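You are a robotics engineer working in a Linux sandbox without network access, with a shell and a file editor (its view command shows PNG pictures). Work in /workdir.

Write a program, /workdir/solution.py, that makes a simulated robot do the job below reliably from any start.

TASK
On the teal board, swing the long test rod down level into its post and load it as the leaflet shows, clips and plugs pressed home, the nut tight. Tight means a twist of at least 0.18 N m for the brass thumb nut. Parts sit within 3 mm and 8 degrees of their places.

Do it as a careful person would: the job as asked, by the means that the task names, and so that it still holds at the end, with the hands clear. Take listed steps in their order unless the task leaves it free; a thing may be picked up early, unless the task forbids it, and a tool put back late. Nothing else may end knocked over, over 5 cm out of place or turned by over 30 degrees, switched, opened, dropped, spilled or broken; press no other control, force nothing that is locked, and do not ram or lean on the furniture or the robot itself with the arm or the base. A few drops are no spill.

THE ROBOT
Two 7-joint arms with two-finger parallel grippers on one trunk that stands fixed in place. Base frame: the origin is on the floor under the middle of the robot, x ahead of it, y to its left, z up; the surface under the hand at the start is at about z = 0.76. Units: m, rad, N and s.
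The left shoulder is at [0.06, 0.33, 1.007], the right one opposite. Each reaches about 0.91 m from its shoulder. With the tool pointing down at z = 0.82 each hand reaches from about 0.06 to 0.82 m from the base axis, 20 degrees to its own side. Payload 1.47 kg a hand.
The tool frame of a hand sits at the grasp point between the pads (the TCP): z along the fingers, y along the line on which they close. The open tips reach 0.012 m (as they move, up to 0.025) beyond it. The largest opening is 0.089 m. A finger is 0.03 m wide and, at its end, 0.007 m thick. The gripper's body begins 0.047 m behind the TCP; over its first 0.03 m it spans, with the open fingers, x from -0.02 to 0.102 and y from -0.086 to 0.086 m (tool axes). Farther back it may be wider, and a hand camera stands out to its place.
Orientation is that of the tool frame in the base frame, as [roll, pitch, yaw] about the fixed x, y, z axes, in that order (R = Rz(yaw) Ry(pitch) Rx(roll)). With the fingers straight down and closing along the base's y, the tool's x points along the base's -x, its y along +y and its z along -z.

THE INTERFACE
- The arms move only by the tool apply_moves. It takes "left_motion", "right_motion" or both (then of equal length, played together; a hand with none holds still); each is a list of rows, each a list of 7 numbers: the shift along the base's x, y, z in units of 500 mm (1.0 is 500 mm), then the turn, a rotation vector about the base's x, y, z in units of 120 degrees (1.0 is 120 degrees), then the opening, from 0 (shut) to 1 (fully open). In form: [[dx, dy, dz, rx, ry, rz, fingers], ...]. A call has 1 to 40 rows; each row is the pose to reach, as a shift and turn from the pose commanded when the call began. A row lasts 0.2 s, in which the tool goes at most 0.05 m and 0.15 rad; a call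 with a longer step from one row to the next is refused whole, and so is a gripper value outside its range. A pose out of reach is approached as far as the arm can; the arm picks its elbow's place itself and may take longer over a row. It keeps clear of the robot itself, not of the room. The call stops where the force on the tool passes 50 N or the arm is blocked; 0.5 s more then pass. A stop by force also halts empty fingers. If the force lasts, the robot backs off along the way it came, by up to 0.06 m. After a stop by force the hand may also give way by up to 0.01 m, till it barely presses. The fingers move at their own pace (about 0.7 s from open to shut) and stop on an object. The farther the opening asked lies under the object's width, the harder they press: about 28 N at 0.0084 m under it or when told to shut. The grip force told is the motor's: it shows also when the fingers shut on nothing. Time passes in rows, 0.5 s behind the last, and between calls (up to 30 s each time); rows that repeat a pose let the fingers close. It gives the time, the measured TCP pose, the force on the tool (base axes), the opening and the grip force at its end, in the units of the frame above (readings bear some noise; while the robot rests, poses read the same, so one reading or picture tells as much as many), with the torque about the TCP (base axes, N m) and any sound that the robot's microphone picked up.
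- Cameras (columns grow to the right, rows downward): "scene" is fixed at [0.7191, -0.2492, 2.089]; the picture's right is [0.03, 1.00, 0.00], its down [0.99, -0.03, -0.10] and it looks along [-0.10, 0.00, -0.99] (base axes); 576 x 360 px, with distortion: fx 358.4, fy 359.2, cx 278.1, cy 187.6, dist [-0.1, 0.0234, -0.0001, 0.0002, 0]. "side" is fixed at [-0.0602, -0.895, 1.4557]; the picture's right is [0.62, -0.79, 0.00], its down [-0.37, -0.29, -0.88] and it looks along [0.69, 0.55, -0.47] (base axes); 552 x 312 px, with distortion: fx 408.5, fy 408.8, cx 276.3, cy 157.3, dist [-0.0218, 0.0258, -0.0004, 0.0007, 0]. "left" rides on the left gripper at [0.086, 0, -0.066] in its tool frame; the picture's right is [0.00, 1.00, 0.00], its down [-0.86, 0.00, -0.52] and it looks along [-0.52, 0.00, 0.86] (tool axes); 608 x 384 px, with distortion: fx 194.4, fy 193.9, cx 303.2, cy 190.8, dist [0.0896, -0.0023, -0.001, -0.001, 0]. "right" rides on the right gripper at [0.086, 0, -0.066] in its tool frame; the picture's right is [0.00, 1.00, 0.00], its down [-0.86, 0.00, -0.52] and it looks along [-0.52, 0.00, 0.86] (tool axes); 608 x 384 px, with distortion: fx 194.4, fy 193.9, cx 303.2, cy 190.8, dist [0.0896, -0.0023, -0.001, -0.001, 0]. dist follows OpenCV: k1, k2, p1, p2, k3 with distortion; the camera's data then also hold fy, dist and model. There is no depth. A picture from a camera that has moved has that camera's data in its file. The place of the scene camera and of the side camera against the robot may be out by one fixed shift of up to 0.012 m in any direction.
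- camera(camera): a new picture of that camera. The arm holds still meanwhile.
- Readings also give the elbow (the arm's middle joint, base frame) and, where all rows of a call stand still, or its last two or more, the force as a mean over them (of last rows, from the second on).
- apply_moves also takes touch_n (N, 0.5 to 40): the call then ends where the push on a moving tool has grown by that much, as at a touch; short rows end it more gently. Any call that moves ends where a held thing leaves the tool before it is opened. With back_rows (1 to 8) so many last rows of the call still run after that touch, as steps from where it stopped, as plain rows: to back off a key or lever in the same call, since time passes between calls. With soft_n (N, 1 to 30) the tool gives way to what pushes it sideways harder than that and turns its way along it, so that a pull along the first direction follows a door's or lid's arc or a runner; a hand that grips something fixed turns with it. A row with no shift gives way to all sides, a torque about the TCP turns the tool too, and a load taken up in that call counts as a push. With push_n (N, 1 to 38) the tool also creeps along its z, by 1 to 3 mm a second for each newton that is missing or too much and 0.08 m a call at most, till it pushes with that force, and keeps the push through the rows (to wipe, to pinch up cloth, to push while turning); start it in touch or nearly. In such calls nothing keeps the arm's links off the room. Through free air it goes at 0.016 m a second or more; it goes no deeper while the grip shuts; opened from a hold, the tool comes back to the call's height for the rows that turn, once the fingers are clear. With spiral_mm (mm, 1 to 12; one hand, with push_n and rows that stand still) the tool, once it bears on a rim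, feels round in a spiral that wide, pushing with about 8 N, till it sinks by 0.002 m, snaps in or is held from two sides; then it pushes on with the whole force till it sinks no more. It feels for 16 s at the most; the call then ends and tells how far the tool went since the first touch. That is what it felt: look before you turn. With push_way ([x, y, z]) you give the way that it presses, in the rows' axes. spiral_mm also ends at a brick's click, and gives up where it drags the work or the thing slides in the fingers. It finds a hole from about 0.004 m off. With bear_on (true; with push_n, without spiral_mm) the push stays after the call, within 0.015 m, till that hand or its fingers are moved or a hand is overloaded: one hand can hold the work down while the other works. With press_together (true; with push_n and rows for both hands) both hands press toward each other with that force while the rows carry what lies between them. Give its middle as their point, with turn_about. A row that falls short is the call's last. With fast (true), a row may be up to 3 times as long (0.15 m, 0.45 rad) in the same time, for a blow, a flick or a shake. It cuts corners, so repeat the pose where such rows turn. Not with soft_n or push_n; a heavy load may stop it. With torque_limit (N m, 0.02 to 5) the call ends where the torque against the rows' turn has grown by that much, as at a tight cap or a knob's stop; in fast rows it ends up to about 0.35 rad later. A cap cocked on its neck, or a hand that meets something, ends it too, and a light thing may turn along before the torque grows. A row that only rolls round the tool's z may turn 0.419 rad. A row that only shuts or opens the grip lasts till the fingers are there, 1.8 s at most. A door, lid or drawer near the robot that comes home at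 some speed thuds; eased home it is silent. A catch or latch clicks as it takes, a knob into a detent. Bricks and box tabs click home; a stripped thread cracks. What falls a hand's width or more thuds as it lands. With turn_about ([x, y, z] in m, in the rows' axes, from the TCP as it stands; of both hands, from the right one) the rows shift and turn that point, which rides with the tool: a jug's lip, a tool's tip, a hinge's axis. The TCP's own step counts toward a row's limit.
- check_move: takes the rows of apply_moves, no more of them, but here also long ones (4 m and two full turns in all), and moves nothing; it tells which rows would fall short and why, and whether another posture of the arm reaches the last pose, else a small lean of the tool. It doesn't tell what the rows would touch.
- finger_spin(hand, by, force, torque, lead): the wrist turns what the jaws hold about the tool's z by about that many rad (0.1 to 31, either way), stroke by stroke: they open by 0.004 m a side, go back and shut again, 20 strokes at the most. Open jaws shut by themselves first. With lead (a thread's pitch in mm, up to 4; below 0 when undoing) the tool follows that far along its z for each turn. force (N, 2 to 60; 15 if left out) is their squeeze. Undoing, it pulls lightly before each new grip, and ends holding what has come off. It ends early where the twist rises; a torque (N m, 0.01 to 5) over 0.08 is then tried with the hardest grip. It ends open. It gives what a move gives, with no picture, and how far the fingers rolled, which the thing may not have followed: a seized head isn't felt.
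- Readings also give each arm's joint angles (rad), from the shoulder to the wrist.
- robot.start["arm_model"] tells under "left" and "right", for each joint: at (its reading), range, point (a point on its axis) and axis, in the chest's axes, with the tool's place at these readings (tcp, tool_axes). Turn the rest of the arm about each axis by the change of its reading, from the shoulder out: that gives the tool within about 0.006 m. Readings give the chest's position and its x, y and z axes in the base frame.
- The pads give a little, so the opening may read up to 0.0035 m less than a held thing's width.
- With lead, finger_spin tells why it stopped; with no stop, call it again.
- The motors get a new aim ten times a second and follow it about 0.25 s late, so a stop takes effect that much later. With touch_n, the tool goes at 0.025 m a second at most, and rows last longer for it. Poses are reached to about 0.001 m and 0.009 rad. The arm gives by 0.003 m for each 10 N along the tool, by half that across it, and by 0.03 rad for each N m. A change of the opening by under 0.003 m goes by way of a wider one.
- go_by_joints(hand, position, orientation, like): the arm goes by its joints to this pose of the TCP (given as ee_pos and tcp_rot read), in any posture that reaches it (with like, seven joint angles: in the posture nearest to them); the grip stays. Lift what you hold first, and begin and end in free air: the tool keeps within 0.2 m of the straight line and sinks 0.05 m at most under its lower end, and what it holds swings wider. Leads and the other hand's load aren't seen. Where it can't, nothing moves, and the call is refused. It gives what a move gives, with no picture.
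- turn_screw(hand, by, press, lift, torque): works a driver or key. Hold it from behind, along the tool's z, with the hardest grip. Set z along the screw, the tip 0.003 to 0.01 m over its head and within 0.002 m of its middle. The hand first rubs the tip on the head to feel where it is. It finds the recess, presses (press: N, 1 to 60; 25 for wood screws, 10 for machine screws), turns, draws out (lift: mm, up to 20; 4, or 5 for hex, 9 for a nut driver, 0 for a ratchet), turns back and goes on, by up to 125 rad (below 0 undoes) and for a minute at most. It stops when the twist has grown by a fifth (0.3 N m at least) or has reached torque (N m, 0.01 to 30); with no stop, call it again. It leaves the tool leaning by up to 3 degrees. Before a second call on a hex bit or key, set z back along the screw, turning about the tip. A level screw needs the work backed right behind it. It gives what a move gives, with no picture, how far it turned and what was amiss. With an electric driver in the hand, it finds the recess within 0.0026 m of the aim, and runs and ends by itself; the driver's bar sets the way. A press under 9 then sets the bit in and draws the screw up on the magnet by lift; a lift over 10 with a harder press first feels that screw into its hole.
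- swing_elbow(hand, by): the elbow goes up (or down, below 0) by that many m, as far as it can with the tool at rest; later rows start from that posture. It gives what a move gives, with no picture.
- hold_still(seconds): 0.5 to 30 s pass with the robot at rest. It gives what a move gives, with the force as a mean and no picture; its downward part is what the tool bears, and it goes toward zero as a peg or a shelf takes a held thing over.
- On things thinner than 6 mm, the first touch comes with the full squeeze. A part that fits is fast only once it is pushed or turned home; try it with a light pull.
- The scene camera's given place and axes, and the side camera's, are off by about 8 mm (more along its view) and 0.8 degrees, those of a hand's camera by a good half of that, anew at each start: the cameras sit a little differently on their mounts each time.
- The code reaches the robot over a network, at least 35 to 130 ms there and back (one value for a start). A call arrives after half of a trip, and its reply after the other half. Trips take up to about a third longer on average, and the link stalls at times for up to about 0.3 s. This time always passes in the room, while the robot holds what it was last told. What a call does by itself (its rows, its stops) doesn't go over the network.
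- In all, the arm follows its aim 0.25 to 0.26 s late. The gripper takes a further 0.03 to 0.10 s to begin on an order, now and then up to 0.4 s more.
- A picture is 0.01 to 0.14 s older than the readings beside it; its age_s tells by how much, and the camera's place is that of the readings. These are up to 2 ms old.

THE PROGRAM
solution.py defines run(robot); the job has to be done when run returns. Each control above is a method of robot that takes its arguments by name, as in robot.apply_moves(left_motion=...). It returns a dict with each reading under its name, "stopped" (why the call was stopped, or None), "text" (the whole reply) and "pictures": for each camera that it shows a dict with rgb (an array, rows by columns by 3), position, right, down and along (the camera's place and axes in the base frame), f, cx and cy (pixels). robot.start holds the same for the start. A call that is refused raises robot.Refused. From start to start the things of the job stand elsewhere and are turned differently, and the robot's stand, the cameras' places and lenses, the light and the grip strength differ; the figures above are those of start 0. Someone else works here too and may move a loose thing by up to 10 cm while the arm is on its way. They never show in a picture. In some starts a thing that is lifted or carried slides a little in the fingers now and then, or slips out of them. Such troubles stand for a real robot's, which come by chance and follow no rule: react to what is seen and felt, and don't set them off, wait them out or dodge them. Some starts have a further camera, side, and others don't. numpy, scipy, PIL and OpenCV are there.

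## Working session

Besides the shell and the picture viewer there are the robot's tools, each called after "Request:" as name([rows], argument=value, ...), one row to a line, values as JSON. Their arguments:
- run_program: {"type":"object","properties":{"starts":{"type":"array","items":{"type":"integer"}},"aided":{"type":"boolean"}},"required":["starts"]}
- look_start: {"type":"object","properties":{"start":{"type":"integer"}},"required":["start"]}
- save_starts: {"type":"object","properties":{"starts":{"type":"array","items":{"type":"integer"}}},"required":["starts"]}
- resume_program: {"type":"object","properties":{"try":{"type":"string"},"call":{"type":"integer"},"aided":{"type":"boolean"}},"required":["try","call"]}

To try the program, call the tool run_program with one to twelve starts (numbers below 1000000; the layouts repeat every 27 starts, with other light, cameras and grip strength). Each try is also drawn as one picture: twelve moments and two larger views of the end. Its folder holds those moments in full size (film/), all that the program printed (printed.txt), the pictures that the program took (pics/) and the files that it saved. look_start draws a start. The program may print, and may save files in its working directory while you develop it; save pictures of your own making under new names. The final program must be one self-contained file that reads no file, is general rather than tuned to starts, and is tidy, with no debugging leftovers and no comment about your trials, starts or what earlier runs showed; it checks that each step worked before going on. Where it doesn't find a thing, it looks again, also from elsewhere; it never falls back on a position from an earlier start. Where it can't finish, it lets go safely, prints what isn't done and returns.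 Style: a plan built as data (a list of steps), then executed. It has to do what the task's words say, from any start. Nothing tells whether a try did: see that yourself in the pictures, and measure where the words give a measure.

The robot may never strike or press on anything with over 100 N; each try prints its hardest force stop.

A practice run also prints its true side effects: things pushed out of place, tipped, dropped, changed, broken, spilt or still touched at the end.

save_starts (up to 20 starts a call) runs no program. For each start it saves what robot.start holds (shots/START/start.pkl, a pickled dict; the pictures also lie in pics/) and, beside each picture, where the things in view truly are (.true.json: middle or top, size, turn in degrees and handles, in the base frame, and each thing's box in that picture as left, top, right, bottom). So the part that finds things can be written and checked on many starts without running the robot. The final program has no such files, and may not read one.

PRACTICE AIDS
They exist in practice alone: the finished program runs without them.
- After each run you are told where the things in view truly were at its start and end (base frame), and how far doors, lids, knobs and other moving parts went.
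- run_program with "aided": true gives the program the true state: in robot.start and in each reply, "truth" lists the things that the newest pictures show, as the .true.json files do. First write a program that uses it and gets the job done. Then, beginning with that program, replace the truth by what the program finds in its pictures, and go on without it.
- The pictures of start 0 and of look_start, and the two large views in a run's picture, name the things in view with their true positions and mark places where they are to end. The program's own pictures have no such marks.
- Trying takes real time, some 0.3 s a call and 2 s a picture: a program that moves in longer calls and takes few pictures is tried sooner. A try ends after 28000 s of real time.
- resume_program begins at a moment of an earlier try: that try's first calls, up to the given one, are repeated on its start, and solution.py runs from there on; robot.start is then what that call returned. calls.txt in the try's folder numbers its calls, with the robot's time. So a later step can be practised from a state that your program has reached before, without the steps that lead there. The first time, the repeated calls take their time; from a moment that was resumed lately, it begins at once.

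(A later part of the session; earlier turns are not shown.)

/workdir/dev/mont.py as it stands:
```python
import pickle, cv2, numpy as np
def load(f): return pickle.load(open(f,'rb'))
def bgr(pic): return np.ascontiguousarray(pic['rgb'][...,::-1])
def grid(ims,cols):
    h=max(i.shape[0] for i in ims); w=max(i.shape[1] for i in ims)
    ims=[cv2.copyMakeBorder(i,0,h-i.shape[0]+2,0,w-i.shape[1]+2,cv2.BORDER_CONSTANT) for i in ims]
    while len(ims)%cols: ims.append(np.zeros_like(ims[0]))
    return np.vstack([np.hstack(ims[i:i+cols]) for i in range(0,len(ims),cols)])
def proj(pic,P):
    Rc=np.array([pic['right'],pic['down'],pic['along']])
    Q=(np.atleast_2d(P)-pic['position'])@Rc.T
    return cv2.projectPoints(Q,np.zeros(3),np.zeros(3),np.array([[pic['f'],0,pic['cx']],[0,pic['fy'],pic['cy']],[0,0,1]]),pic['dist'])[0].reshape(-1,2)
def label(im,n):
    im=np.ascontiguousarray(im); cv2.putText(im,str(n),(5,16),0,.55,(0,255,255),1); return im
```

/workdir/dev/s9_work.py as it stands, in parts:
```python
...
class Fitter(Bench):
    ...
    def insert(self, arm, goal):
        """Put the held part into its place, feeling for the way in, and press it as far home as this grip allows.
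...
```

```bash
cd /workdir; python3 - <<'E'
import cv2,sys; sys.path.insert(0,'dev')
from mont import *
ims=[label(cv2.imread(f'runs/040_start260/pics/{n}_right.png'),'260:'+n) for n in ('030','033','037','040')]
ims+=[label(cv2.imread(f'runs/040_start257/pics/{n}.png'),'257:'+n) for n in ('100_left','122_right')]
cv2.imwrite('/tmp/m1.png',grid(ims,2))
E
cat dev/s2_arm.py | sed -n 1,330p
```

```text
# ---------------------------------------------------------------- the robot

FULL_OPENING = 0.089
MARGIN = 0.014
LOADED_STEP = 0.015
CAMERA_MOUNT = pose([0.0865, 0, -0.0658], axes_from([-0.5171, 0, 0.8559], np.array([-0.8559, 0, -0.5171])))


def tip_reach(opening):
    """How far the finger tips reach beyond the TCP; they swing forward as they close."""
    return np.sqrt(0.055 ** 2 - (opening / 2 - 0.009) ** 2) - 0.0299


def hand_boxes(opening):
    """The hand in its tool frame: two finger tips, eight more pieces of the fingers, then body, wrist and camera."""
    w, t = opening / 2 / MM, tip_reach(opening) / MM
    pieces = [(15.5, 0, 7.3, 0, 12), (15.5, 0, 13, 12, 38), (15.5, 0, 18, 38, 50), (15.5, 2, 29, 50, 68),
              (8, 15, 54 - 0.27 * w, 56, 90)]
    fingers = [box((-half, half), (s * (w + inner), s * (w + outer)), (t - far, t - near))
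               for half, inner, outer, near, far in pieces for s in (1, -1)]
    return np.array(fingers + [
        box((-22, 30), (-53, 53), (-80, -47)), box((-34, 36), (-53, 53), (-150, -80)),
        box((-38, 38), (-53, 38), (-180, -150)), box((-38, 38), (-38, 38), (-285, -180)),
        box((-56, -28), (-18, 18), (-121, -80)), box((-18, 18), (-13, 13), (-32, -1), CAMERA_MOUNT),
        beam(np.array([0.035, 0, -0.123]), np.array([0.088, 0, -0.089]), 0.006)])


class Chain:
    """Kinematics of one arm, from the model that the robot gives."""

    def __init__(self, start, side):
        model = start["arm_model"][side]
        chest = pose(start["chest position"], np.array(start["chest axes"]).T)
        self.zero = np.array(model["at"])
        self.low, self.high = np.array(model["range"]).T
        self.points = apply(chest, model["point"])
        self.axes = unit(model["axis"]) @ chest[:3, :3].T
        tool_axes = Rotation.from_matrix(np.array(model["tool_axes"]).T).as_matrix()
        self.tool = chest @ pose(model["tcp"], tool_axes)
        self.column = box((-80, 80), (-80, 80), (-400, 75), pose(self.points[0]))

    def forward(self, q):
        T, points, axes = np.eye(4), np.empty((7, 3)), np.empty((7, 3))
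        for i, angle in enumerate(q - self.zero):
            points[i], axes[i] = T[:3, :3] @ self.points[i] + T[:3, 3], T[:3, :3] @ self.axes[i]
            R = rotation(self.axes[i] * angle)
            T = T @ pose(self.points[i] - R @ self.points[i], R)
        return T @ self.tool, points, axes

    def solve(self, goal, q, upright=0.0, rounds=25, endless_roll=False):
        """Joint angles near q that reach the goal, or None; `upright` pulls the elbow to the top."""
        slack = np.r_[np.zeros(6), 9.0 * endless_roll]
        low, high = self.low - slack, self.high + slack
        for _ in range(rounds):
            T, points, axes = self.forward(q)
            miss = np.r_[goal[:3, 3] - T[:3, 3], 0.3 * cv2.Rodrigues(goal[:3, :3] @ T[:3, :3].T)[0][:, 0]]
            size = np.linalg.norm(miss)
            if size < 5e-4:
                return q
            J = np.vstack([np.cross(axes, T[:3, 3] - points).T, 0.3 * axes.T])
            pull = -upright * min(1.0, size * 20) * q * [0, 0, 1, 0, 0, 0, 0]
            for _ in range(2):
                step = pull + J.T @ np.linalg.solve(J @ J.T + 2e-4 * np.eye(6), miss - J @ pull)
                jammed = ((q <= low + 1e-6) & (step < 0)) | ((q >= high - 1e-6) & (step > 0))
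                if not jammed.any():
                    break
                J = J * ~jammed
            q = np.clip(q + step / max(1.0, np.abs(step).max() / 0.5), low, high)
        return None

    def posture(self, goal):
        """The elbow-up posture for a tool pose, or None if there is none well inside the joint ranges."""
        wrist = goal[:3, 3] - 0.247 * goal[:3, 2] - self.points[0]
        if np.linalg.norm(wrist) > 0.74:
            return None
        q = np.array([np.arctan2(wrist[1], wrist[0]) * self.axes[0, 2], -0.1, 0, 2.0, 0, 1.0, 0])
        T, _, axes = self.forward(q)
        q[6] = rotvec(goal[:3, :3] @ T[:3, :3].T) @ axes[6]
        q = self.solve(goal, q, upright=0.5, rounds=30, endless_roll=True)
        if q is None:
            return None
        q[6] = (q[6] + np.pi) % (2 * np.pi) - np.pi
        return q if self.slack(q) > 0 else None

    def track(self, path, q):
        """The postures that the arm goes through along a path, or None if it comes near the end of its range."""
        postures, least = [], np.minimum(self.margins(q), 0) - 0.1
        for T in path:
            q = self.solve(T, q, upright=0.5)
            if q is None or (self.margins(q) < least).any():
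                return None
            postures.append(q)
        return postures

    def margins(self, q):
        """How far (rad) a posture lies inside each bound of the range in which the arm follows rows well."""
        return np.r_[q - self.low - 0.22, self.high - q - 0.22, q[3] - 0.6, q[5] - 0.25, 0.9 - abs(q[2])]

    def slack(self, q):
        return self.margins(q).min()

    def link_boxes(self, q):
        """The wrist, the forearm's end, which bulges to one side, and the rest of the forearm."""
        _, p, axes = self.forward(q)
        forearm = pose(p[4], axes_from(axes[4] * np.sign(axes[4] @ (p[3] - p[4])), axes[5]))
        return np.array([beam(p[6], p[4], 0.05), box((-50, 50), (-98, 52), (-48, 200), forearm),
                         beam(apply(forearm, 0.2 * Z), p[3], 0.065)])


class Hold:
    """A part in a hand: its pose in the tool's frame, its width between the pads, and whether that pose is only rough."""

    def __init__(self, part, T, width, rough):
        self.part, self.T, self.width, self.rough = part, T, width, rough


class Arm:
    """One arm: its readings, straight moves, and planned travel among obstacles."""

    def __init__(self, robot, side, obstacles):
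        self.robot, self.side, self.obstacles = robot, side, obstacles
        self.chain = Chain(robot.start, side)
        self.sign = 1 if side == "left" else -1
        self.home = pose([0.24, 0.46 * self.sign, 1.06]) @ attitude(90 * self.sign)
        self.reply = dict(robot.start, stopped=None)
        self.order = FULL_OPENING
        self.hold = None
        self.trail, self.failures = [], []
        self.clicks = 0

    def read(self, name):
        return np.array(self.reply[f"{self.side}_{name}"])

    @property
    def tool(self):
        return pose(self.read("ee_pos"), Rotation.from_euler("xyz", self.read("tcp_rot")).as_matrix())

    @property
    def joints(self):
        """The joint angles; of the two sets that give the same shoulder, the one with the upper arm less twisted."""
        q = self.read("joint angles")
        if abs(q[2]) > np.pi / 2:
            q[:3] = q[0] - np.pi * np.sign(q[0]), -q[1], q[2] - np.pi * np.sign(q[2])
        return q

    @property
    def opening(self):
        return float(self.read("opening"))

    @property
    def parked(self):
        return apart(self.tool, self.home)[0] < 0.03

    @property
    def emptied(self):
        """Whether the last move ended with nothing between the fingers."""
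        return self.opening < 0.0015 or "left the" in (self.reply["stopped"] or "")

    @property
    def lost_grip(self):
        """Whether a held part has left the fingers, or has slid so that they hold it at another width."""
        return bool(self.hold) and (self.emptied or (abs(self.opening - self.hold.width) > 0.005 and not self.hold.rough))

    def body(self):
        """Boxes round the whole arm, with room to spare, for the other arm to keep away from."""
        upper_arm = beam(*self.chain.forward(self.joints)[1][[0, 3]], 0.09)
        return np.concatenate([self.tool @ hand_boxes(self.opening), self.chain.link_boxes(self.joints), [upper_arm]])

    def rows(self, twists, **options):
        """Run rows given as twists from the commanded pose; returns why they stopped, if they did."""
        scale = np.repeat([0.5, np.radians(120)], 3)
        fingers = float(np.clip(self.order / FULL_OPENING, 0, 1))
        rows = [(np.asarray(twist) / scale).tolist() + [fingers] for twist in twists]
        self.reply = self.robot.apply_moves(**{f"{self.side}_motion": rows}, **options)
        self.clicks += bool(re.search("heard:.*(snap|click)", self.reply["text"]))
        return self.reply["stopped"]

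    def push(self, force, seconds=0.6, **options):
        """Press straight down."""
        self.rows([np.zeros(6)] * round(seconds / 0.2), push_n=force, push_way=[0, 0, -1], **options)

    def follow(self, path, rest=0, **options):
        """Run closely spaced poses that begin at the present one; with a load, in short calls that check the grip."""
        while len(path) > 1:
            far = [i for i, T in enumerate(path) if i > (10 if self.hold else 34) or apart(path[0], T)[1] > 150]
            count = far[0] if far else len(path)
            twists = [offset(path[0], T) for T in path[1:count]]
            stopped = self.rows(twists + twists[-1:] * (rest if count == len(path) else 0), **options)
            if stopped or self.lost_grip:
                return stopped or "the grip changed"
            path = path[count - 1:]
        return None

    def straight(self, goal, step=0.04, rest=0, **options):
        return self.follow(finer([self.tool, goal], step), rest, **options)

    def settle(self, goal, within=0.3 * MM):
        """Take out what is left between the measured pose and the goal."""
        for _ in range(4):
            distance, angle = apart(self.tool, goal)
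            if distance < within and angle < 0.3:
                break
            self.straight(goal, rest=3)

    def fingers(self, opening):
        self.order = opening
        self.rows([np.zeros(6)] * 3)

    def prepare(self, opening):
        """Open or shut the empty fingers, after leaving any place where they would meet something."""
        if abs(opening - self.order) < MM:
            return
        boxes = self.obstacles(self)
        swept = np.concatenate([hand_boxes(size)[:10] for size in np.linspace(self.opening, opening, 5)])
        if gaps(self.tool @ swept, boxes).min() < 0.008:
            ways = [path for path, _ in self.exits(self.tool, self.joints, boxes, self.way_back())
                    if gaps(path[-1] @ swept, boxes).min() > 0.008]
            if not ways or self.follow(ways[0], rest=1):
                raise Trouble(f"no room for the {self.side} fingers")
        self.fingers(opening)

    def clearance(self, T, q, boxes):
        """The least gap between the boxes and the hand, with its load, and with its arm if a posture is given."""
        mine = [T @ hand_boxes(self.opening)]
        mine += [T @ self.hold.T @ self.hold.part.solids] if self.hold else []
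        mine += [] if q is None else [self.chain.link_boxes(q)]
        return gaps(np.concatenate(mine), boxes).min()

    def sweep(self, A, qa, B, qb):
        """Poses and postures from A to B along a straight line in joint space."""
        ends = [offset(self.chain.forward(q)[0], T) for q, T in ((qa, A), (qb, B))]
        count = max(1, int(max(apart(A, B)[0] / 0.04, apart(A, B)[1] / 8)))
        while True:
            shares = np.linspace(0, 1, count + 1)
            joints = [qa + (qb - qa) * s for s in shares]
            path = [nudged(self.chain.forward(q)[0], ends[0] * (1 - s) + ends[1] * s)
                    for q, s in zip(joints, shares)]
            steps = np.array([apart(a, b) for a, b in zip(path, path[1:])]).max(0) / [0.045, 8.0]
            if steps.max() <= 1:
                return path, joints
            count = int(count * steps.max()) + 1

    def way_back(self):
        return finer([self.tool, self.trail[-1]], 0.04)[1:] + self.trail[-2::-1] if self.trail else []

    def exits(self, T, q, boxes, trail=()):
        """Ways out of a pose into free air, short ones first, as (path, posture at its end)."""
        here = self.clearance(T, q, boxes)
        ways = unit([Z, -T[:3, 2], Z - T[:3, 2] - 1.5 * X, 0.3 * Z - X, 2 * Z + Y, 2 * Z - Y, 2 * Z + X])
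        stride = 0.008 if self.hold else 0.025
        paths = [[shifted(T, way * stride * i) for i in range(1, 17)] for way in ways] + [list(trail)]
        found = [([T], q)] if here >= MARGIN else []
        for path in paths:
            at = q
            for i, step in enumerate(path, 1):
                at = self.chain.solve(step, at)
                gap = -1 if at is None else self.clearance(step, at, boxes)
                if gap < min(0.6 * MARGIN, here - 0.5 * MM):
                    break
                if (i % 3 == 2 or i == len(path)) and gap >= MARGIN:
                    found.append(([T] + path[:i], at))
        return sorted(found, key=lambda item: len(item[0]))

    @staticmethod
    def pairs(ways_out, ways_in):
        return sorted(itertools.product(ways_out, ways_in), key=lambda ab: len(ab[0][0]) + len(ab[1][0]))

    def crossing(self, ways_out, ways_in, boxes, tries):
        """The shortest free path made of a way out, a sweep of the joints, and a way in."""
        for (out, qa), (back, qb) in self.pairs(ways_out, ways_in)[:tries]:
            path, joints = self.sweep(out[-1], qa, back[-1], qb)
            checks = list(zip(path, joints)) + [(nudged(a, offset(a, b) / 2), None) for a, b in zip(path, path[1:])]
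            shuffled = np.random.default_rng(0).permutation(len(checks))
            if all(self.clearance(*checks[i], boxes) >= MARGIN for i in shuffled):
                return out[:-1] + path + back[-2::-1]
        return None

    def passable(self, path, q, boxes):
        """Whether the arm can follow a path from a posture without meeting anything."""
        postures = self.chain.track(path, q)
        return postures is not None and all(self.clearance(T, q, boxes) > 0.6 * MARGIN for T, q in zip(path, postures))

    def route(self, goal, preferred):
        """A free path to the goal, or None: a preferred one, a direct one, or one by a high pose on the arm's own side."""
        q_goal = self.chain.posture(goal)
        if q_goal is None:
            return None
        boxes, start = self.obstacles(self), self.tool
        ways_out, ways_in = self.exits(start, self.joints, boxes, self.way_back()), self.exits(goal, q_goal, boxes)
        for (out, qa), (back, qb) in self.pairs(ways_out[:2], ways_in[:2])[::3] if preferred else ():
            path = preferred((out[-1], qa), (back[-1], qb), boxes)
            if path:
                return out[:-1] + path + back[-2::-1]
        path = self.crossing(ways_out, ways_in, boxes, 80)
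        for place, yaw in itertools.product([(0.28, 0.22, 1.08), (0.36, 0.38, 1.14), (0.40, 0.1, 1.16)], (120, 200, 60, 270)):
            if path or not ways_out or not ways_in:
                break
            hub = pose(np.multiply(place, [1, self.sign, 1])) @ attitude(yaw * self.sign)
            via = [([hub], self.chain.posture(hub))]
            if via[0][1] is not None:
                first = self.crossing(ways_out, via, boxes, 25)
                last = first and self.crossing(via, ways_in, boxes, 25)
                path = last and first + last[1:]
        return path

    def lift_elbow(self):
        """Bring an elbow that has sunk back to the top, where the routes expect it."""
        q = self.chain.posture(self.tool)
        sunk = 0 if q is None else self.chain.forward(q)[1][3, 2] - self.chain.forward(self.joints)[1][3, 2]
        if sunk > 0.015:
            self.reply = self.robot.swing_elbow(hand=self.side, by=float(sunk))

    def travel(self, goal, rest=3, preferred=None):
        for _ in range(2):
            path = self.route(goal, preferred)
            if path is None:
                self.failures.append(goal)
                raise Trouble(f"no free way for the {self.side} hand")
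            stopped = self.follow(finer(path, LOADED_STEP) if self.hold else path, rest)
            self.trail = path[:1 + int(np.argmin([sum(apart(T, self.tool) * np.array([1, 0.003])) for T in path]))]
            if stopped:
                self.failures += [] if self.lost_grip else [goal]
                raise Trouble(f"the {self.side} hand was stopped on its way: {stopped}")
            self.lift_elbow()
            distance, angle = apart(self.tool, goal)
            if distance < 0.008 and angle < 3:
                return
        self.failures.append(goal)
        raise Trouble(f"the {self.side} hand fell short of its goal")
```

View /tmp/m1.png

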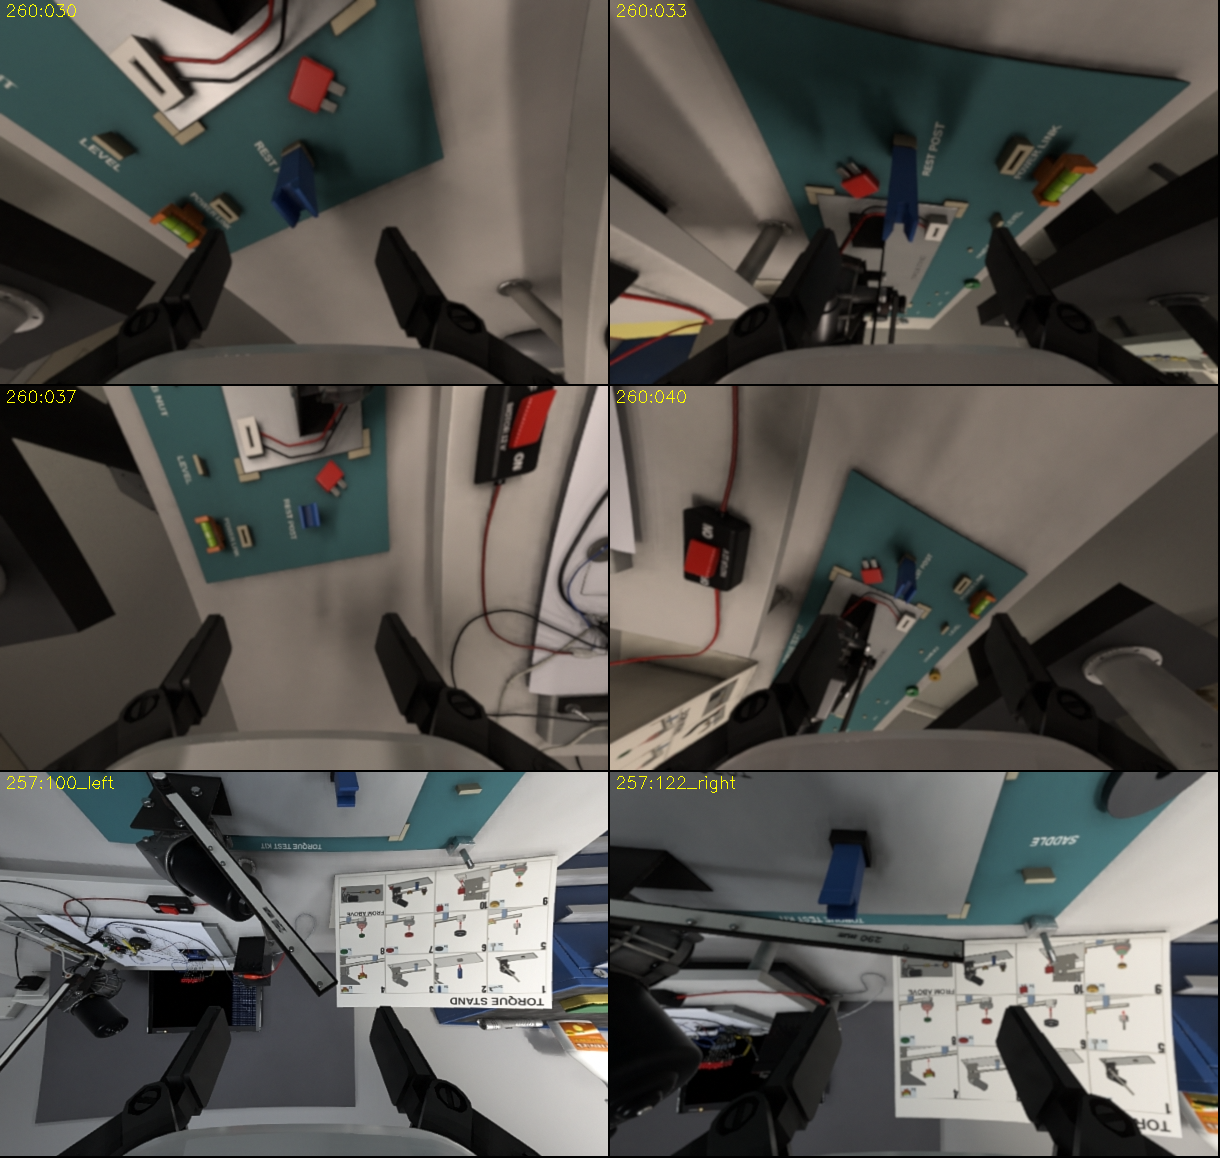

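```bash
cd /workdir; cat dev/lg.py; echo ------; cat dev/gw.py; echo ------; cat dev/dbg.py | head -80; cat dev/s5_parts.py; cat dev/s4_models.py; ls runs/040_start257
```

```text
"""lg.py RUN n n n ... : crops of logged pictures with their last fit -> view/a.png"""
exec(open('/workdir/dev/tools.py').read())
np.set_printoptions(precision=2, suppress=True, linewidth=200)
BY = {p.name: p for p in PARTS + [ROD_END]}
def getlog(run): return pickle.load(open(glob.glob(f'/workdir/runs/{run}*/log.pk')[-1], 'rb'))
def pic(e):
    m = e['mounts'][e['side']]
    p = Picture({'rgb': cv2.imdecode(e['jpg'], 1), 'position': [0, 0, 0], 'along': Z, 'down': Y, 'f': e['focal'][0], 'fy': e['focal'][1], 'cx': e['centre'][0], 'cy': e['centre'][1], 'dist': e['lens']}, e['carrier'], lambda: m)
    p.hand = e['hand']; p.furnish(e['blockers'], [] if e['board'] is None else [(BOARD, e['board']), (RISER_LEG, e['board'])]); return p
def bench(e, layout):
    start = pickle.load(open(f'/workdir/shots/{layout % 27}/start.pkl', 'rb'))
    f = Fitter(types.SimpleNamespace(start=start)); f.board, f.easel, f.rod_angle, f.places = e['board'], e['easel'], e['rod'], {BY[n]: T for n, T in e['places'].items()}
    for a in f.arms:
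        f.mounts[a], a.order, a.reply = e['mounts'][a.side], e['order'][a.side], e['reply'][a.side]; h = e['hold'][a.side]; a.hold = h and Hold(BY[h[0]], h[1], h[2], len(h) > 3 and h[3])
    return f
if __name__ == '__main__':
    L = getlog(sys.argv[1]); ims = []; full = sys.argv[2] == 'full'
    for n in sys.argv[2 + full:]:
        e = L[int(n) - 1]; p = pic(e); fits = [(BY[f[0]], f[1]) for f in e['fits'][-1:]]
        if full or not fits: ims.append(label(draw(p, [(q.shape, T) for q, T in fits], zoom=1 if full else .5, size=None), f'p{n}')); continue
        part, T = fits[0]; c = apply(T, part.middle); size = int(np.clip(2.6 * np.linalg.norm(part.shape.hull - part.middle, axis=1).max() * 194 / np.linalg.norm(p.eye - c) * 1.15, 60, 300))
        ims += [label(draw(p, it, c, (size, size), zoom=300 / size), f'p{n} {e["fits"][-1][2]:.2f}') for it in ([], [(part.shape, T)])]
    cv2.imwrite('/workdir/view/a.png', grid(ims, 3 if full else 6))
------
exec(open('/workdir/dev/g1.py').read().split("if __name__")[0])
import resource
def scene(n, part):
    b = world(n); b.rod_angle = 0 if part is not POST else ROD_RAISED
    for p in PARTS:
        if p is part: break
        b.places[p] = b.board @ p.seat
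    return b
def lying(b, part, x, y, yaw, rest): return resting(part, b.board, (pose(apply(b.board, [x * MM, y * MM, .77])) @ turn(Z, yaw) @ rest @ pose(-part.middle))[None])[0]
def mem(): return resource.getrusage(0).ru_maxrss // 1000
def put(arm, T, w):
    q = arm.chain.posture(T); arm.reply = {'stopped': None, f'{arm.side}_ee_pos': T[:3, 3], f'{arm.side}_tcp_rot': Rotation.from_matrix(T[:3, :3]).as_euler('xyz'), f'{arm.side}_opening': w, f'{arm.side}_joint angles': q}; return q is not None
def px(b, P): L = apply(inverse(b.board), P) * 1000; return np.int32(np.stack([400 - L[..., 1] * .9, 230 - L[..., 0] * .9], -1))
def plan_view(b):
    im = np.full((410, 800, 3), 255, np.uint8)
    for B in sorted(b.boxes(), key=lambda B: B[2, 3] + np.abs(B[2, :3]).sum()):
        top = B[2, 3] + np.abs(B[2, :3]).sum(); g = int(np.clip(235 - (top - .76) * 700, 90, 240))
        cv2.fillConvexPoly(im, cv2.convexHull(px(b, apply(B, list(itertools.product((-1, 1), repeat=3))))), (g, g, g))
    return im
------


# ================================================================ DEV ONLY
import pickle, time, traceback
np.set_printoptions(precision=2, suppress=True, linewidth=200)
PARTS = [POST, LEVEL, SADDLE, LARGE, MEDIUM, SMALL, NUT, PLUG]
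_S = {'f': None, 'n': 0, 't': 0.0, 'calls': 0, 'log': []}
def _rel(part, T):
    f = _S['f']; c = apply(inverse(f.board) @ T, part.middle) * 1000; d, a = part.differ(T, f.board @ part.seat) if part.seat is not None else (1, 0)
    if d < .02: return 'seat+%s a%.1f' % ((apply(T, part.middle) - apply(f.board @ part.seat, part.middle)) * 1000, a)
    return '%s tilt %.0f' % (c.round(), np.degrees(np.arccos(np.clip(T[2, 2], -1, 1))))
_TRUE = {'rest post': 'forked rest post', 'bubble level': 'clip-on bubble level', 'large weight': 'large test weight', 'medium weight': 'medium test weight', 'small weight': 'small test weight', 'thumb nut': 'brass thumb nut', 'power plug': 'power link plug', 'weight saddle': 'weight saddle'}
def _true(part, T, axes=np.eye(3)):
    t = [t for t in _S.get('truth') or [] if t['name'] == _TRUE.get(part.name)]
    return 'TRUE-est %s tilt %+.0f' % (((t[0]['centre'] - apply(T, part.middle)) @ axes * 1000).round(1), t[0].get('tilt', 0) - np.degrees(np.arccos(min(1, T[2, 2])))) if t else ''
_print = print
def _say(*a):
    with open('debug.txt', 'a') as out: _print('  [%.0f #%d p%d]' % (_S['t'], _S['calls'], _S['n']), *a, file=out)
def print(*a):
    with open('debug.txt', 'a') as out: _print(*a, file=out)
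    if not a[0].startswith('done'): _print(*[str(x)[:150] if 'Traceback' not in str(x) else x for x in a], flush=True)
def _wrap(owner, name, after):
    old = getattr(owner, name) if isinstance(owner, type) else globals()[name]
    def new(*a, **k):
        r = old(*a, **k); after(r, *a, **k); return r
    setattr(owner, name, new) if isinstance(owner, type) else globals().__setitem__(name, new)
def _state(f):
    return {'board': f.board, 'easel': f.easel, 'rod': f.rod_angle, 'places': {p.name: T for p, T in f.places.items()}, 'mounts': {a.side: m for a, m in f.mounts.items()},
            'hold': {a.side: a.hold and (a.hold.part.name, a.hold.T, a.hold.width, a.hold.rough) for a in f.arms}, 'order': {a.side: a.order for a in f.arms},
            'reply': {a.side: {k: v for k, v in a.reply.items() if k not in ('pictures', 'arm_model')} for a in f.arms}, 'calls': _S['calls']}
def _picture(p, f, arm, subject=None):
    _S['calls'] += 1; _S['n'] += 1; p.number = _S['n']
    _S['log'].append(dict(_state(f), n=_S['n'], side=arm.side, subject=subject and subject.name, carrier=p.carrier, hand=p.hand, blockers=p.blockers, fits=[], truth=_S.get('truth'),
                          jpg=cv2.imencode('.png', np.uint8(p.rgb))[1], focal=p.focal, centre=p.centre, lens=p.lens))
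def _shown(r, p, part, T):
    if hasattr(p, 'number'): _S['log'][p.number - 1]['fits'].append((part.name, T, r))
def _rows(r, arm, twists, **k):
    _S['calls'] += 1; _S['t'] = arm.reply.get('time', 0)
    extra = [l for l in arm.reply['text'].splitlines() if not l.startswith(('left_', 'right_', 'time', 'chest', 'left joints', 'right joints')) and l.strip()]
    if r or 'push_n' in k or any('heard' in l for l in extra):
        h = arm.hold
        _say(arm.side, {a: b for a, b in k.items() if a != 'push_way'}, 'F', arm.read('wrist_force'), 'w%.1f' % (arm.opening * 1000), _rel(h.part, arm.tool @ h.T) if h else (arm.tool[:3, 3] - _S['f'].board[:3, 3]) * 1000, '|', ' / '.join(extra)[:260])
_wrap(Bench, 'picture', _picture); _wrap(None, 'shown', _shown); _wrap(Arm, 'rows', _rows)
def _last(k): return ','.join('%.2f' % e['fits'][-1][2] for e in _S['log'][-k:] if e['fits'])
_wrap(Bench, 'survey', lambda r, f: _say('board', f.board[:2, 3] * 1000, *['%s %s;' % (p.name[-6:], _rel(p, T)) for p, T in f.places.items()]))
_wrap(Bench, 'inspect', lambda r, f, part, g: _say('inspect', part.name, _rel(part, g), '->', r is not None and _rel(part, r), _last(2), _true(part, g if r is None else r)))
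_wrap(Bench, 'measure_rod', lambda r, f, p: _say('rod', r, _last(1)))
_wrap(None, 'plan_move', lambda r, *a: r[0] and _say('plan', 'ROUGH' * r[0].grasp.rough, r[0].arm.side, '%.1f' % r[0].cost, np.round(r[0].grasp.kind, 3), 'direct' if r[1] else 'stage ' + _rel(a[1], r[0].goal)))
_wrap(None, 'plan_nip', lambda r, *a: _say('nip', r[0].side, np.round(r[1].kind, 3), r[1].width))
_wrap(Fitter, 'approach', lambda r, f, arm, *a: _say('approached w%.1f' % (arm.opening * 1000), arm.read('wrist_force')))
_wrap(Fitter, 'check_hold', lambda r, f, arm: _say('hold moved %.1f' % (r * 1000), _last(1), 'w%.1f' % (arm.opening * 1000), _true(arm.hold.part, arm.tool @ arm.hold.T, arm.tool[:3, :3])))
_wrap(Fitter, 'seen_in_seat', lambda r, f, arm, part, h: _say('seen in seat', r, _rel(part, f.places[part]), _last(1), _true(part, f.places[part])))
_wrap(Fitter, 'resists', lambda r, f, arm, t: _S.__setitem__('calls', _S['calls'] + 1) or _say('resists', r, [t['yaw'] for t in _S['f'].robot.camera(camera=arm.side).get('truth') or [] if 'nut' in t['name']], 'J7', arm.read('joint angles')[6]))
_wrap(Fitter, 'confirm', lambda r, f, arm, part: _say('confirm', _last(1)))
_wrap(Fitter, 'is_home', lambda r, f, part, T, above=0: part.differ(T, f.board @ part.seat)[0] < .02 and _say('home?', part.name, r, _rel(part, T), _last(1)))
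_wrap(None, 'low_route', lambda r, *a: r or _say('NO LOW ROUTE'))
_wrap(Arm, 'route', lambda r, arm, goal, pref: arm.hold and _say('route', r and '%d rows, risk max %.2f' % (len(r), fall_risk(_S['f'].board, np.array([apply(T @ arm.hold.T, arm.hold.part.middle) for T in r])).max())))
_init = Bench.__init__
def _new_init(f, robot):
    _S['f'] = f
    if RESUME:
        robot.start['arm_model'] = pickle.load(open('/workdir/shots/%d/start.pkl' % RESUME['layout'], 'rb'))['arm_model']
    _init(f, robot)
    spin, cam = robot.finger_spin, robot.camera
    def camera(**k):
        r = cam(**k); _S['truth'] = r.get('truth'); return r
    robot.camera = camera
    def finger_spin(**k):
        r = spin(**k); _S['calls'] += 1
        _say('spin', (np.array(r[k['hand'] + '_ee_pos']) - f.board[:3, 3]) * 1000, ' / '.join(l for l in r['text'].splitlines() if not l.startswith(('left_', 'right_', 'time', 'chest', 'left joints', 'right joints')))[:260]); return r
    robot.finger_spin = finger_spin
    swing = robot.swing_elbow
    def swing_elbow(**k):
        a = getattr(f, k['hand']); q, T, el = a.read('joint angles'), a.tool, a.read('elbow'); r = swing(**k); _S['calls'] += 1
        _say('swing', k['hand'], 'by %.0f got %.0f' % (k['by'] * 1000, 1000 * (r[k['hand'] + '_elbow'][2] - el[2])), q, np.array(r[k['hand'] + '_joint angles']), 'moved %.1f' % (1000 * np.linalg.norm(r[k['hand'] + '_ee_pos'] - T[:3, 3])), 'dt %.1f' % (r['time'] - a.reply['time']), bool(a.hold), r['stopped'], r['text'].splitlines()[0][:90]); return r
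    robot.swing_elbow = swing_elbow
    if RESUME:
        e = pickle.load(open(RESUME['log'], 'rb'))[RESUME['picture'] - 1]; by = {p.name: p for p in PARTS}
        f.board, f.easel, f.rod_angle, f.places = e['board'], e['easel'], e['rod'], {by[n]: T for n, T in e['places'].items()}
        for a in f.arms:


UPRIGHT, ON_SIDE, ON_END = [np.eye(4)], [turn(X, 90)], [turn(Y, 90)]


class Part:
    """A loose part. Its frame has the origin under its middle, x along its length and z up as it is fitted.

    holds: where fingers may grip it, as (turn of the closing line from y, width, half length, heights), in mm.
    seat: its place in the board's frame. entry: how far (mm) it goes in from the first touch.
    rests: the ways in which it can be put down. push: the force (N) that presses it home.
    proud: how far (mm) above its seat the hand may leave it, to be pressed home from above.
    """

    def __init__(self, name, colour, shape, holds=(), seat=None, entry=0, rests=UPRIGHT, push=0, proud=0):
        self.name, self.colour, self.shape, self.holds = name, colour, shape, holds
        self.seat, self.entry, self.rests, self.push, self.proud = seat, entry * MM, rests, push, proud * MM
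        self.is_round = len(shape.boxes) == 0
        self.turns = np.array([turn(Z, a) for a in range(0, 360, 15 if self.is_round else 180)])
        rounded = [C @ turn(Z, a) @ np.diag([0.97, 0.42, 1, 1]) for C in shape.tubes for a in (0, 45, 90, 135)]
        self.solids = np.reshape(list(shape.boxes) + rounded, (-1, 4, 4))
        self.middle = (shape.hull.max(0) + shape.hull.min(0)) / 2
        self.bulk = self.solids[np.argmax(np.abs(np.linalg.det(self.solids))), :3, 3]

    def overturned(self, T):
        """The pose in which its bulk is where it is in T, but the other way up."""
        return T @ pose(self.bulk) @ turn(X, 180) @ pose(-self.bulk)

    def differ(self, A, B):
        """Distance (m) and angle (degrees) between two of its poses, its symmetry allowed for."""
        cosine = A[:3, 2] @ B[:3, 2] if self.is_round else min(A[:3, 2] @ B[:3, 2], abs(A[:3, 0] @ B[:3, 0]))
        return np.linalg.norm(apply(A, self.middle) - apply(B, self.middle)), np.degrees(np.arccos(min(1.0, cosine)))


def seat(x, y, z):
    return pose(np.array([x, y, z]) * MM) @ turn(Z, 90)


def bore(diameter, height):
    """The two rims of a hole along z."""
    return [("ring", tube(diameter, (0, height)) @ turn(X, flip)) for flip in (0, 180)]


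def disc(name, colour, diameter, height, z, entry):
    shape = Shape(tubes=[tube(diameter, (0, height))], loops=bore(9, height))
    holds = [(a, diameter, 1, (0, height)) for a in range(0, 180, 15)]
    return Part(name, colour, shape, holds, seat(20, 145, z), entry, UPRIGHT + ON_SIDE)


POST = Part("rest post", BLUE,
            Shape([block((14, 8), (0, 0), (0, 14)), block((21.7, 17.6), (0, 0), (14, 69))]
                  + [box(about(21.7), (s * 3, s * 8.8), (69, 81.5)) for s in (1, -1)], rounding=0.5),
            [(0, 17.6, 10, (55, 75)), (90, 21.7, 8, (55, 75))], seat(20, 75, 779), 14, ON_SIDE + ON_END, push=12)
LEVEL = Part("bubble level", ORANGE_AND_LIME,
             Shape([box(about(44), about(15.7), (12, 18))]
                   + [box(about(20), (s * 3.8, s * 7.85), (0, 12)) for s in (1, -1)]
                   + [box((s * 16, s * 22), about(15.7), (18, 29)) for s in (1, -1)],
                   [tube(10.2, about(32), 0, (0, 0, 23.3))], rounding=0.7),
             [(0, 15.7, 10, (5, 18)), (90, 44, 7, (13, 28))], seat(20, 5, 853.3), 12, UPRIGHT + ON_SIDE, push=12)
SADDLE = Part("weight saddle", None,
              Shape([box(about(28), about(22), (17, 25))] + [box(about(28), (s * 2.35, s * 11), (0, 17)) for s in (1, -1)],
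                    [tube(7.7, (25, 69.5))], rounding=0.4),
              [(0, 22, 13, (4, 25)), (90, 28, 10, (14, 25))], seat(20, 145, 849), 17, UPRIGHT + ON_SIDE + ON_END, push=12)
LARGE = disc("large weight", slate, 52, 12, 874, 44.5)
MEDIUM = disc("medium weight", RED, 40, 10.5, 886, 32.5)
SMALL = disc("small weight", GREEN, 29.6, 10, 896.5, 22)
WEIGHTS = [LARGE, MEDIUM, SMALL]
NUT = Part("thumb nut", BRASS, Shape(tubes=[tube(25.6, (3.5, 14)), tube(16, (0, 3.5))], loops=bore(8.5, 14)),
           [(a, 25.5, 1, (3.5, 14)) for a in range(0, 180, 15)], seat(20, 145, 906.5), 12, UPRIGHT + ON_SIDE, proud=6.9)
PLUG = Part("power plug", RED,
            Shape([box(about(27.5), about(12.5), (12.3, 36))]
                  + [box((s * 3, s * 9), about(2.8), (0, 12.3)) for s in (1, -1)], rounding=1.2),
            [(0, 12.5, 12, (14, 35)), (90, 27.5, 5, (14, 35))], seat(-20, -165, 780), 12, ON_SIDE, push=25, proud=4.5)
POST_IN_HOLDER = seat(30, -260, 773)
ROD_END = Part("test rod", None, Shape([box((-2, 2), (222, 303), (-8, 8))] + ROD_BOXES[-2:]))

# ---------------------------------------------------------------- the kit
# Sizes are in mm. The board's frame has its origin on the floor under the board's middle, and x away from the robot.

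def about(size, middle=0.0):
    return middle - size / 2, middle + size / 2


def block(size, at, heights):
    return box(about(size[0], at[0]), about(size[1], at[1]), heights)


SIGNS = list(itertools.product((-1, 1), repeat=2))
SLAB = block((280, 660), (0, 0), (760, 772))
PLATE = block((150, 390), (35, 0), (772, 778))
POST_SOCKET = block((24.5, 30.2), (20, 75), (778, 792))
PLUG_SOCKET = block((20.3, 34.3), (-20, -165), (778, 792))
POST_HOLDER = block((18, 24), (30, -260), (772, 788))
HOLDERS = [block((12.8, 28.1), (-60, -270), (772, 785.7)), block((4.4, 20), (-90, -180), (772, 786.2)),
           block((4.5, 28), (50, 260), (772, 790)), POST_HOLDER]
CORNERS = [box((35 + a * x0, 35 + a * 83.7), (b * y0, b * y1), (772, 777))
           for a, b in SIGNS for x0, y0, y1 in ((76, 177.5, 196.3), (57.7, 196.3, 203.6))]
PEGS = [tube(6.6, (772, 775.7), at=(x, y, 0)) for x, y in ((-90, -100), (-90, 100), (-90, 180), (-45, 270))]
BOARD = Shape([SLAB, PLATE, POST_SOCKET, PLUG_SOCKET] + HOLDERS + CORNERS, PEGS, spacing=4,
              loops=[("face", block((4.4, 19.2), (-20, -165), (778, 792)))])

PIVOT = pose([0.020, -0.135, 0.857])
MOTOR_AXIS = pose([0, -0.128, 0.905]) @ turn(X, 38)
MOTOR = [box((27, 66), (-172, -93), (778, 912)), box((8, 30), (-145, -125), (847, 867)),
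         box((-12, 75), (-192, -160), (778, 785)),
         box((42, 108), (-45, 105), (-32, 32), MOTOR_AXIS), box((58, 92), (-80, -45), (-14, 14), MOTOR_AXIS),
         *(box((14, 80), (-45, 45), (-19, 19), PIVOT @ turn(X, angle)) for angle in (0, 45, 90, 135))]
ROD_BOXES = [box((-2, 2), (-12, 304), (-8, 8))] + [box((-6.5, 6.5), about(3, s), (2.5, 5.5)) for s in (126, 152, 262, 296)]
ROD_WIDTH, ROD_RAISED, OVER_POST = 0.004, 54.8, 7
LEAFLET = pose([0.186, 0.298, 0.760])
SHEET = turn(Y, 28) @ pose(R=axes_from(-X, Z))
EASEL = box((-212, 212), (0, 302), (-110, 2), SHEET)
EASEL_AT_MOST = box((-275, 275), (-30, 302), (-110, 40), SHEET)
PRINT = Shape(loops=[("face", box((106, 197.5), (33.5, 69), (0, 1), SHEET))], spacing=3)
RISER_LEG = Shape(tubes=[tube(22, (760, 836), at=(182, -99, 0)), tube(38, (760, 766), at=(182, -99, 0))], spacing=3)
ROOM = [box((-175, 700), (-1200, 560), (660, 760)), box((200, 900), (520, 1200), (660, 1000)),
        box((155, 600), (-620, -70), (836, 858)), *RISER_LEG.tubes,
        box((205, 600), (-620, -70), (760, 836)), box((163, 600), (-620, -420), (760, 900)),
        box((175, 212), (-270, -190), (858, 888)), box((186, 200), (-420, -60), (858, 868)),
        box((225, 600), (-620, -70), (858, 920)), box((192, 310), (-75, -12), (845, 890)),
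        box((270, 400), (-160, 10), (858, 972))]
calls.txt
film
film.png
pics
printed.txt
solution.py
```

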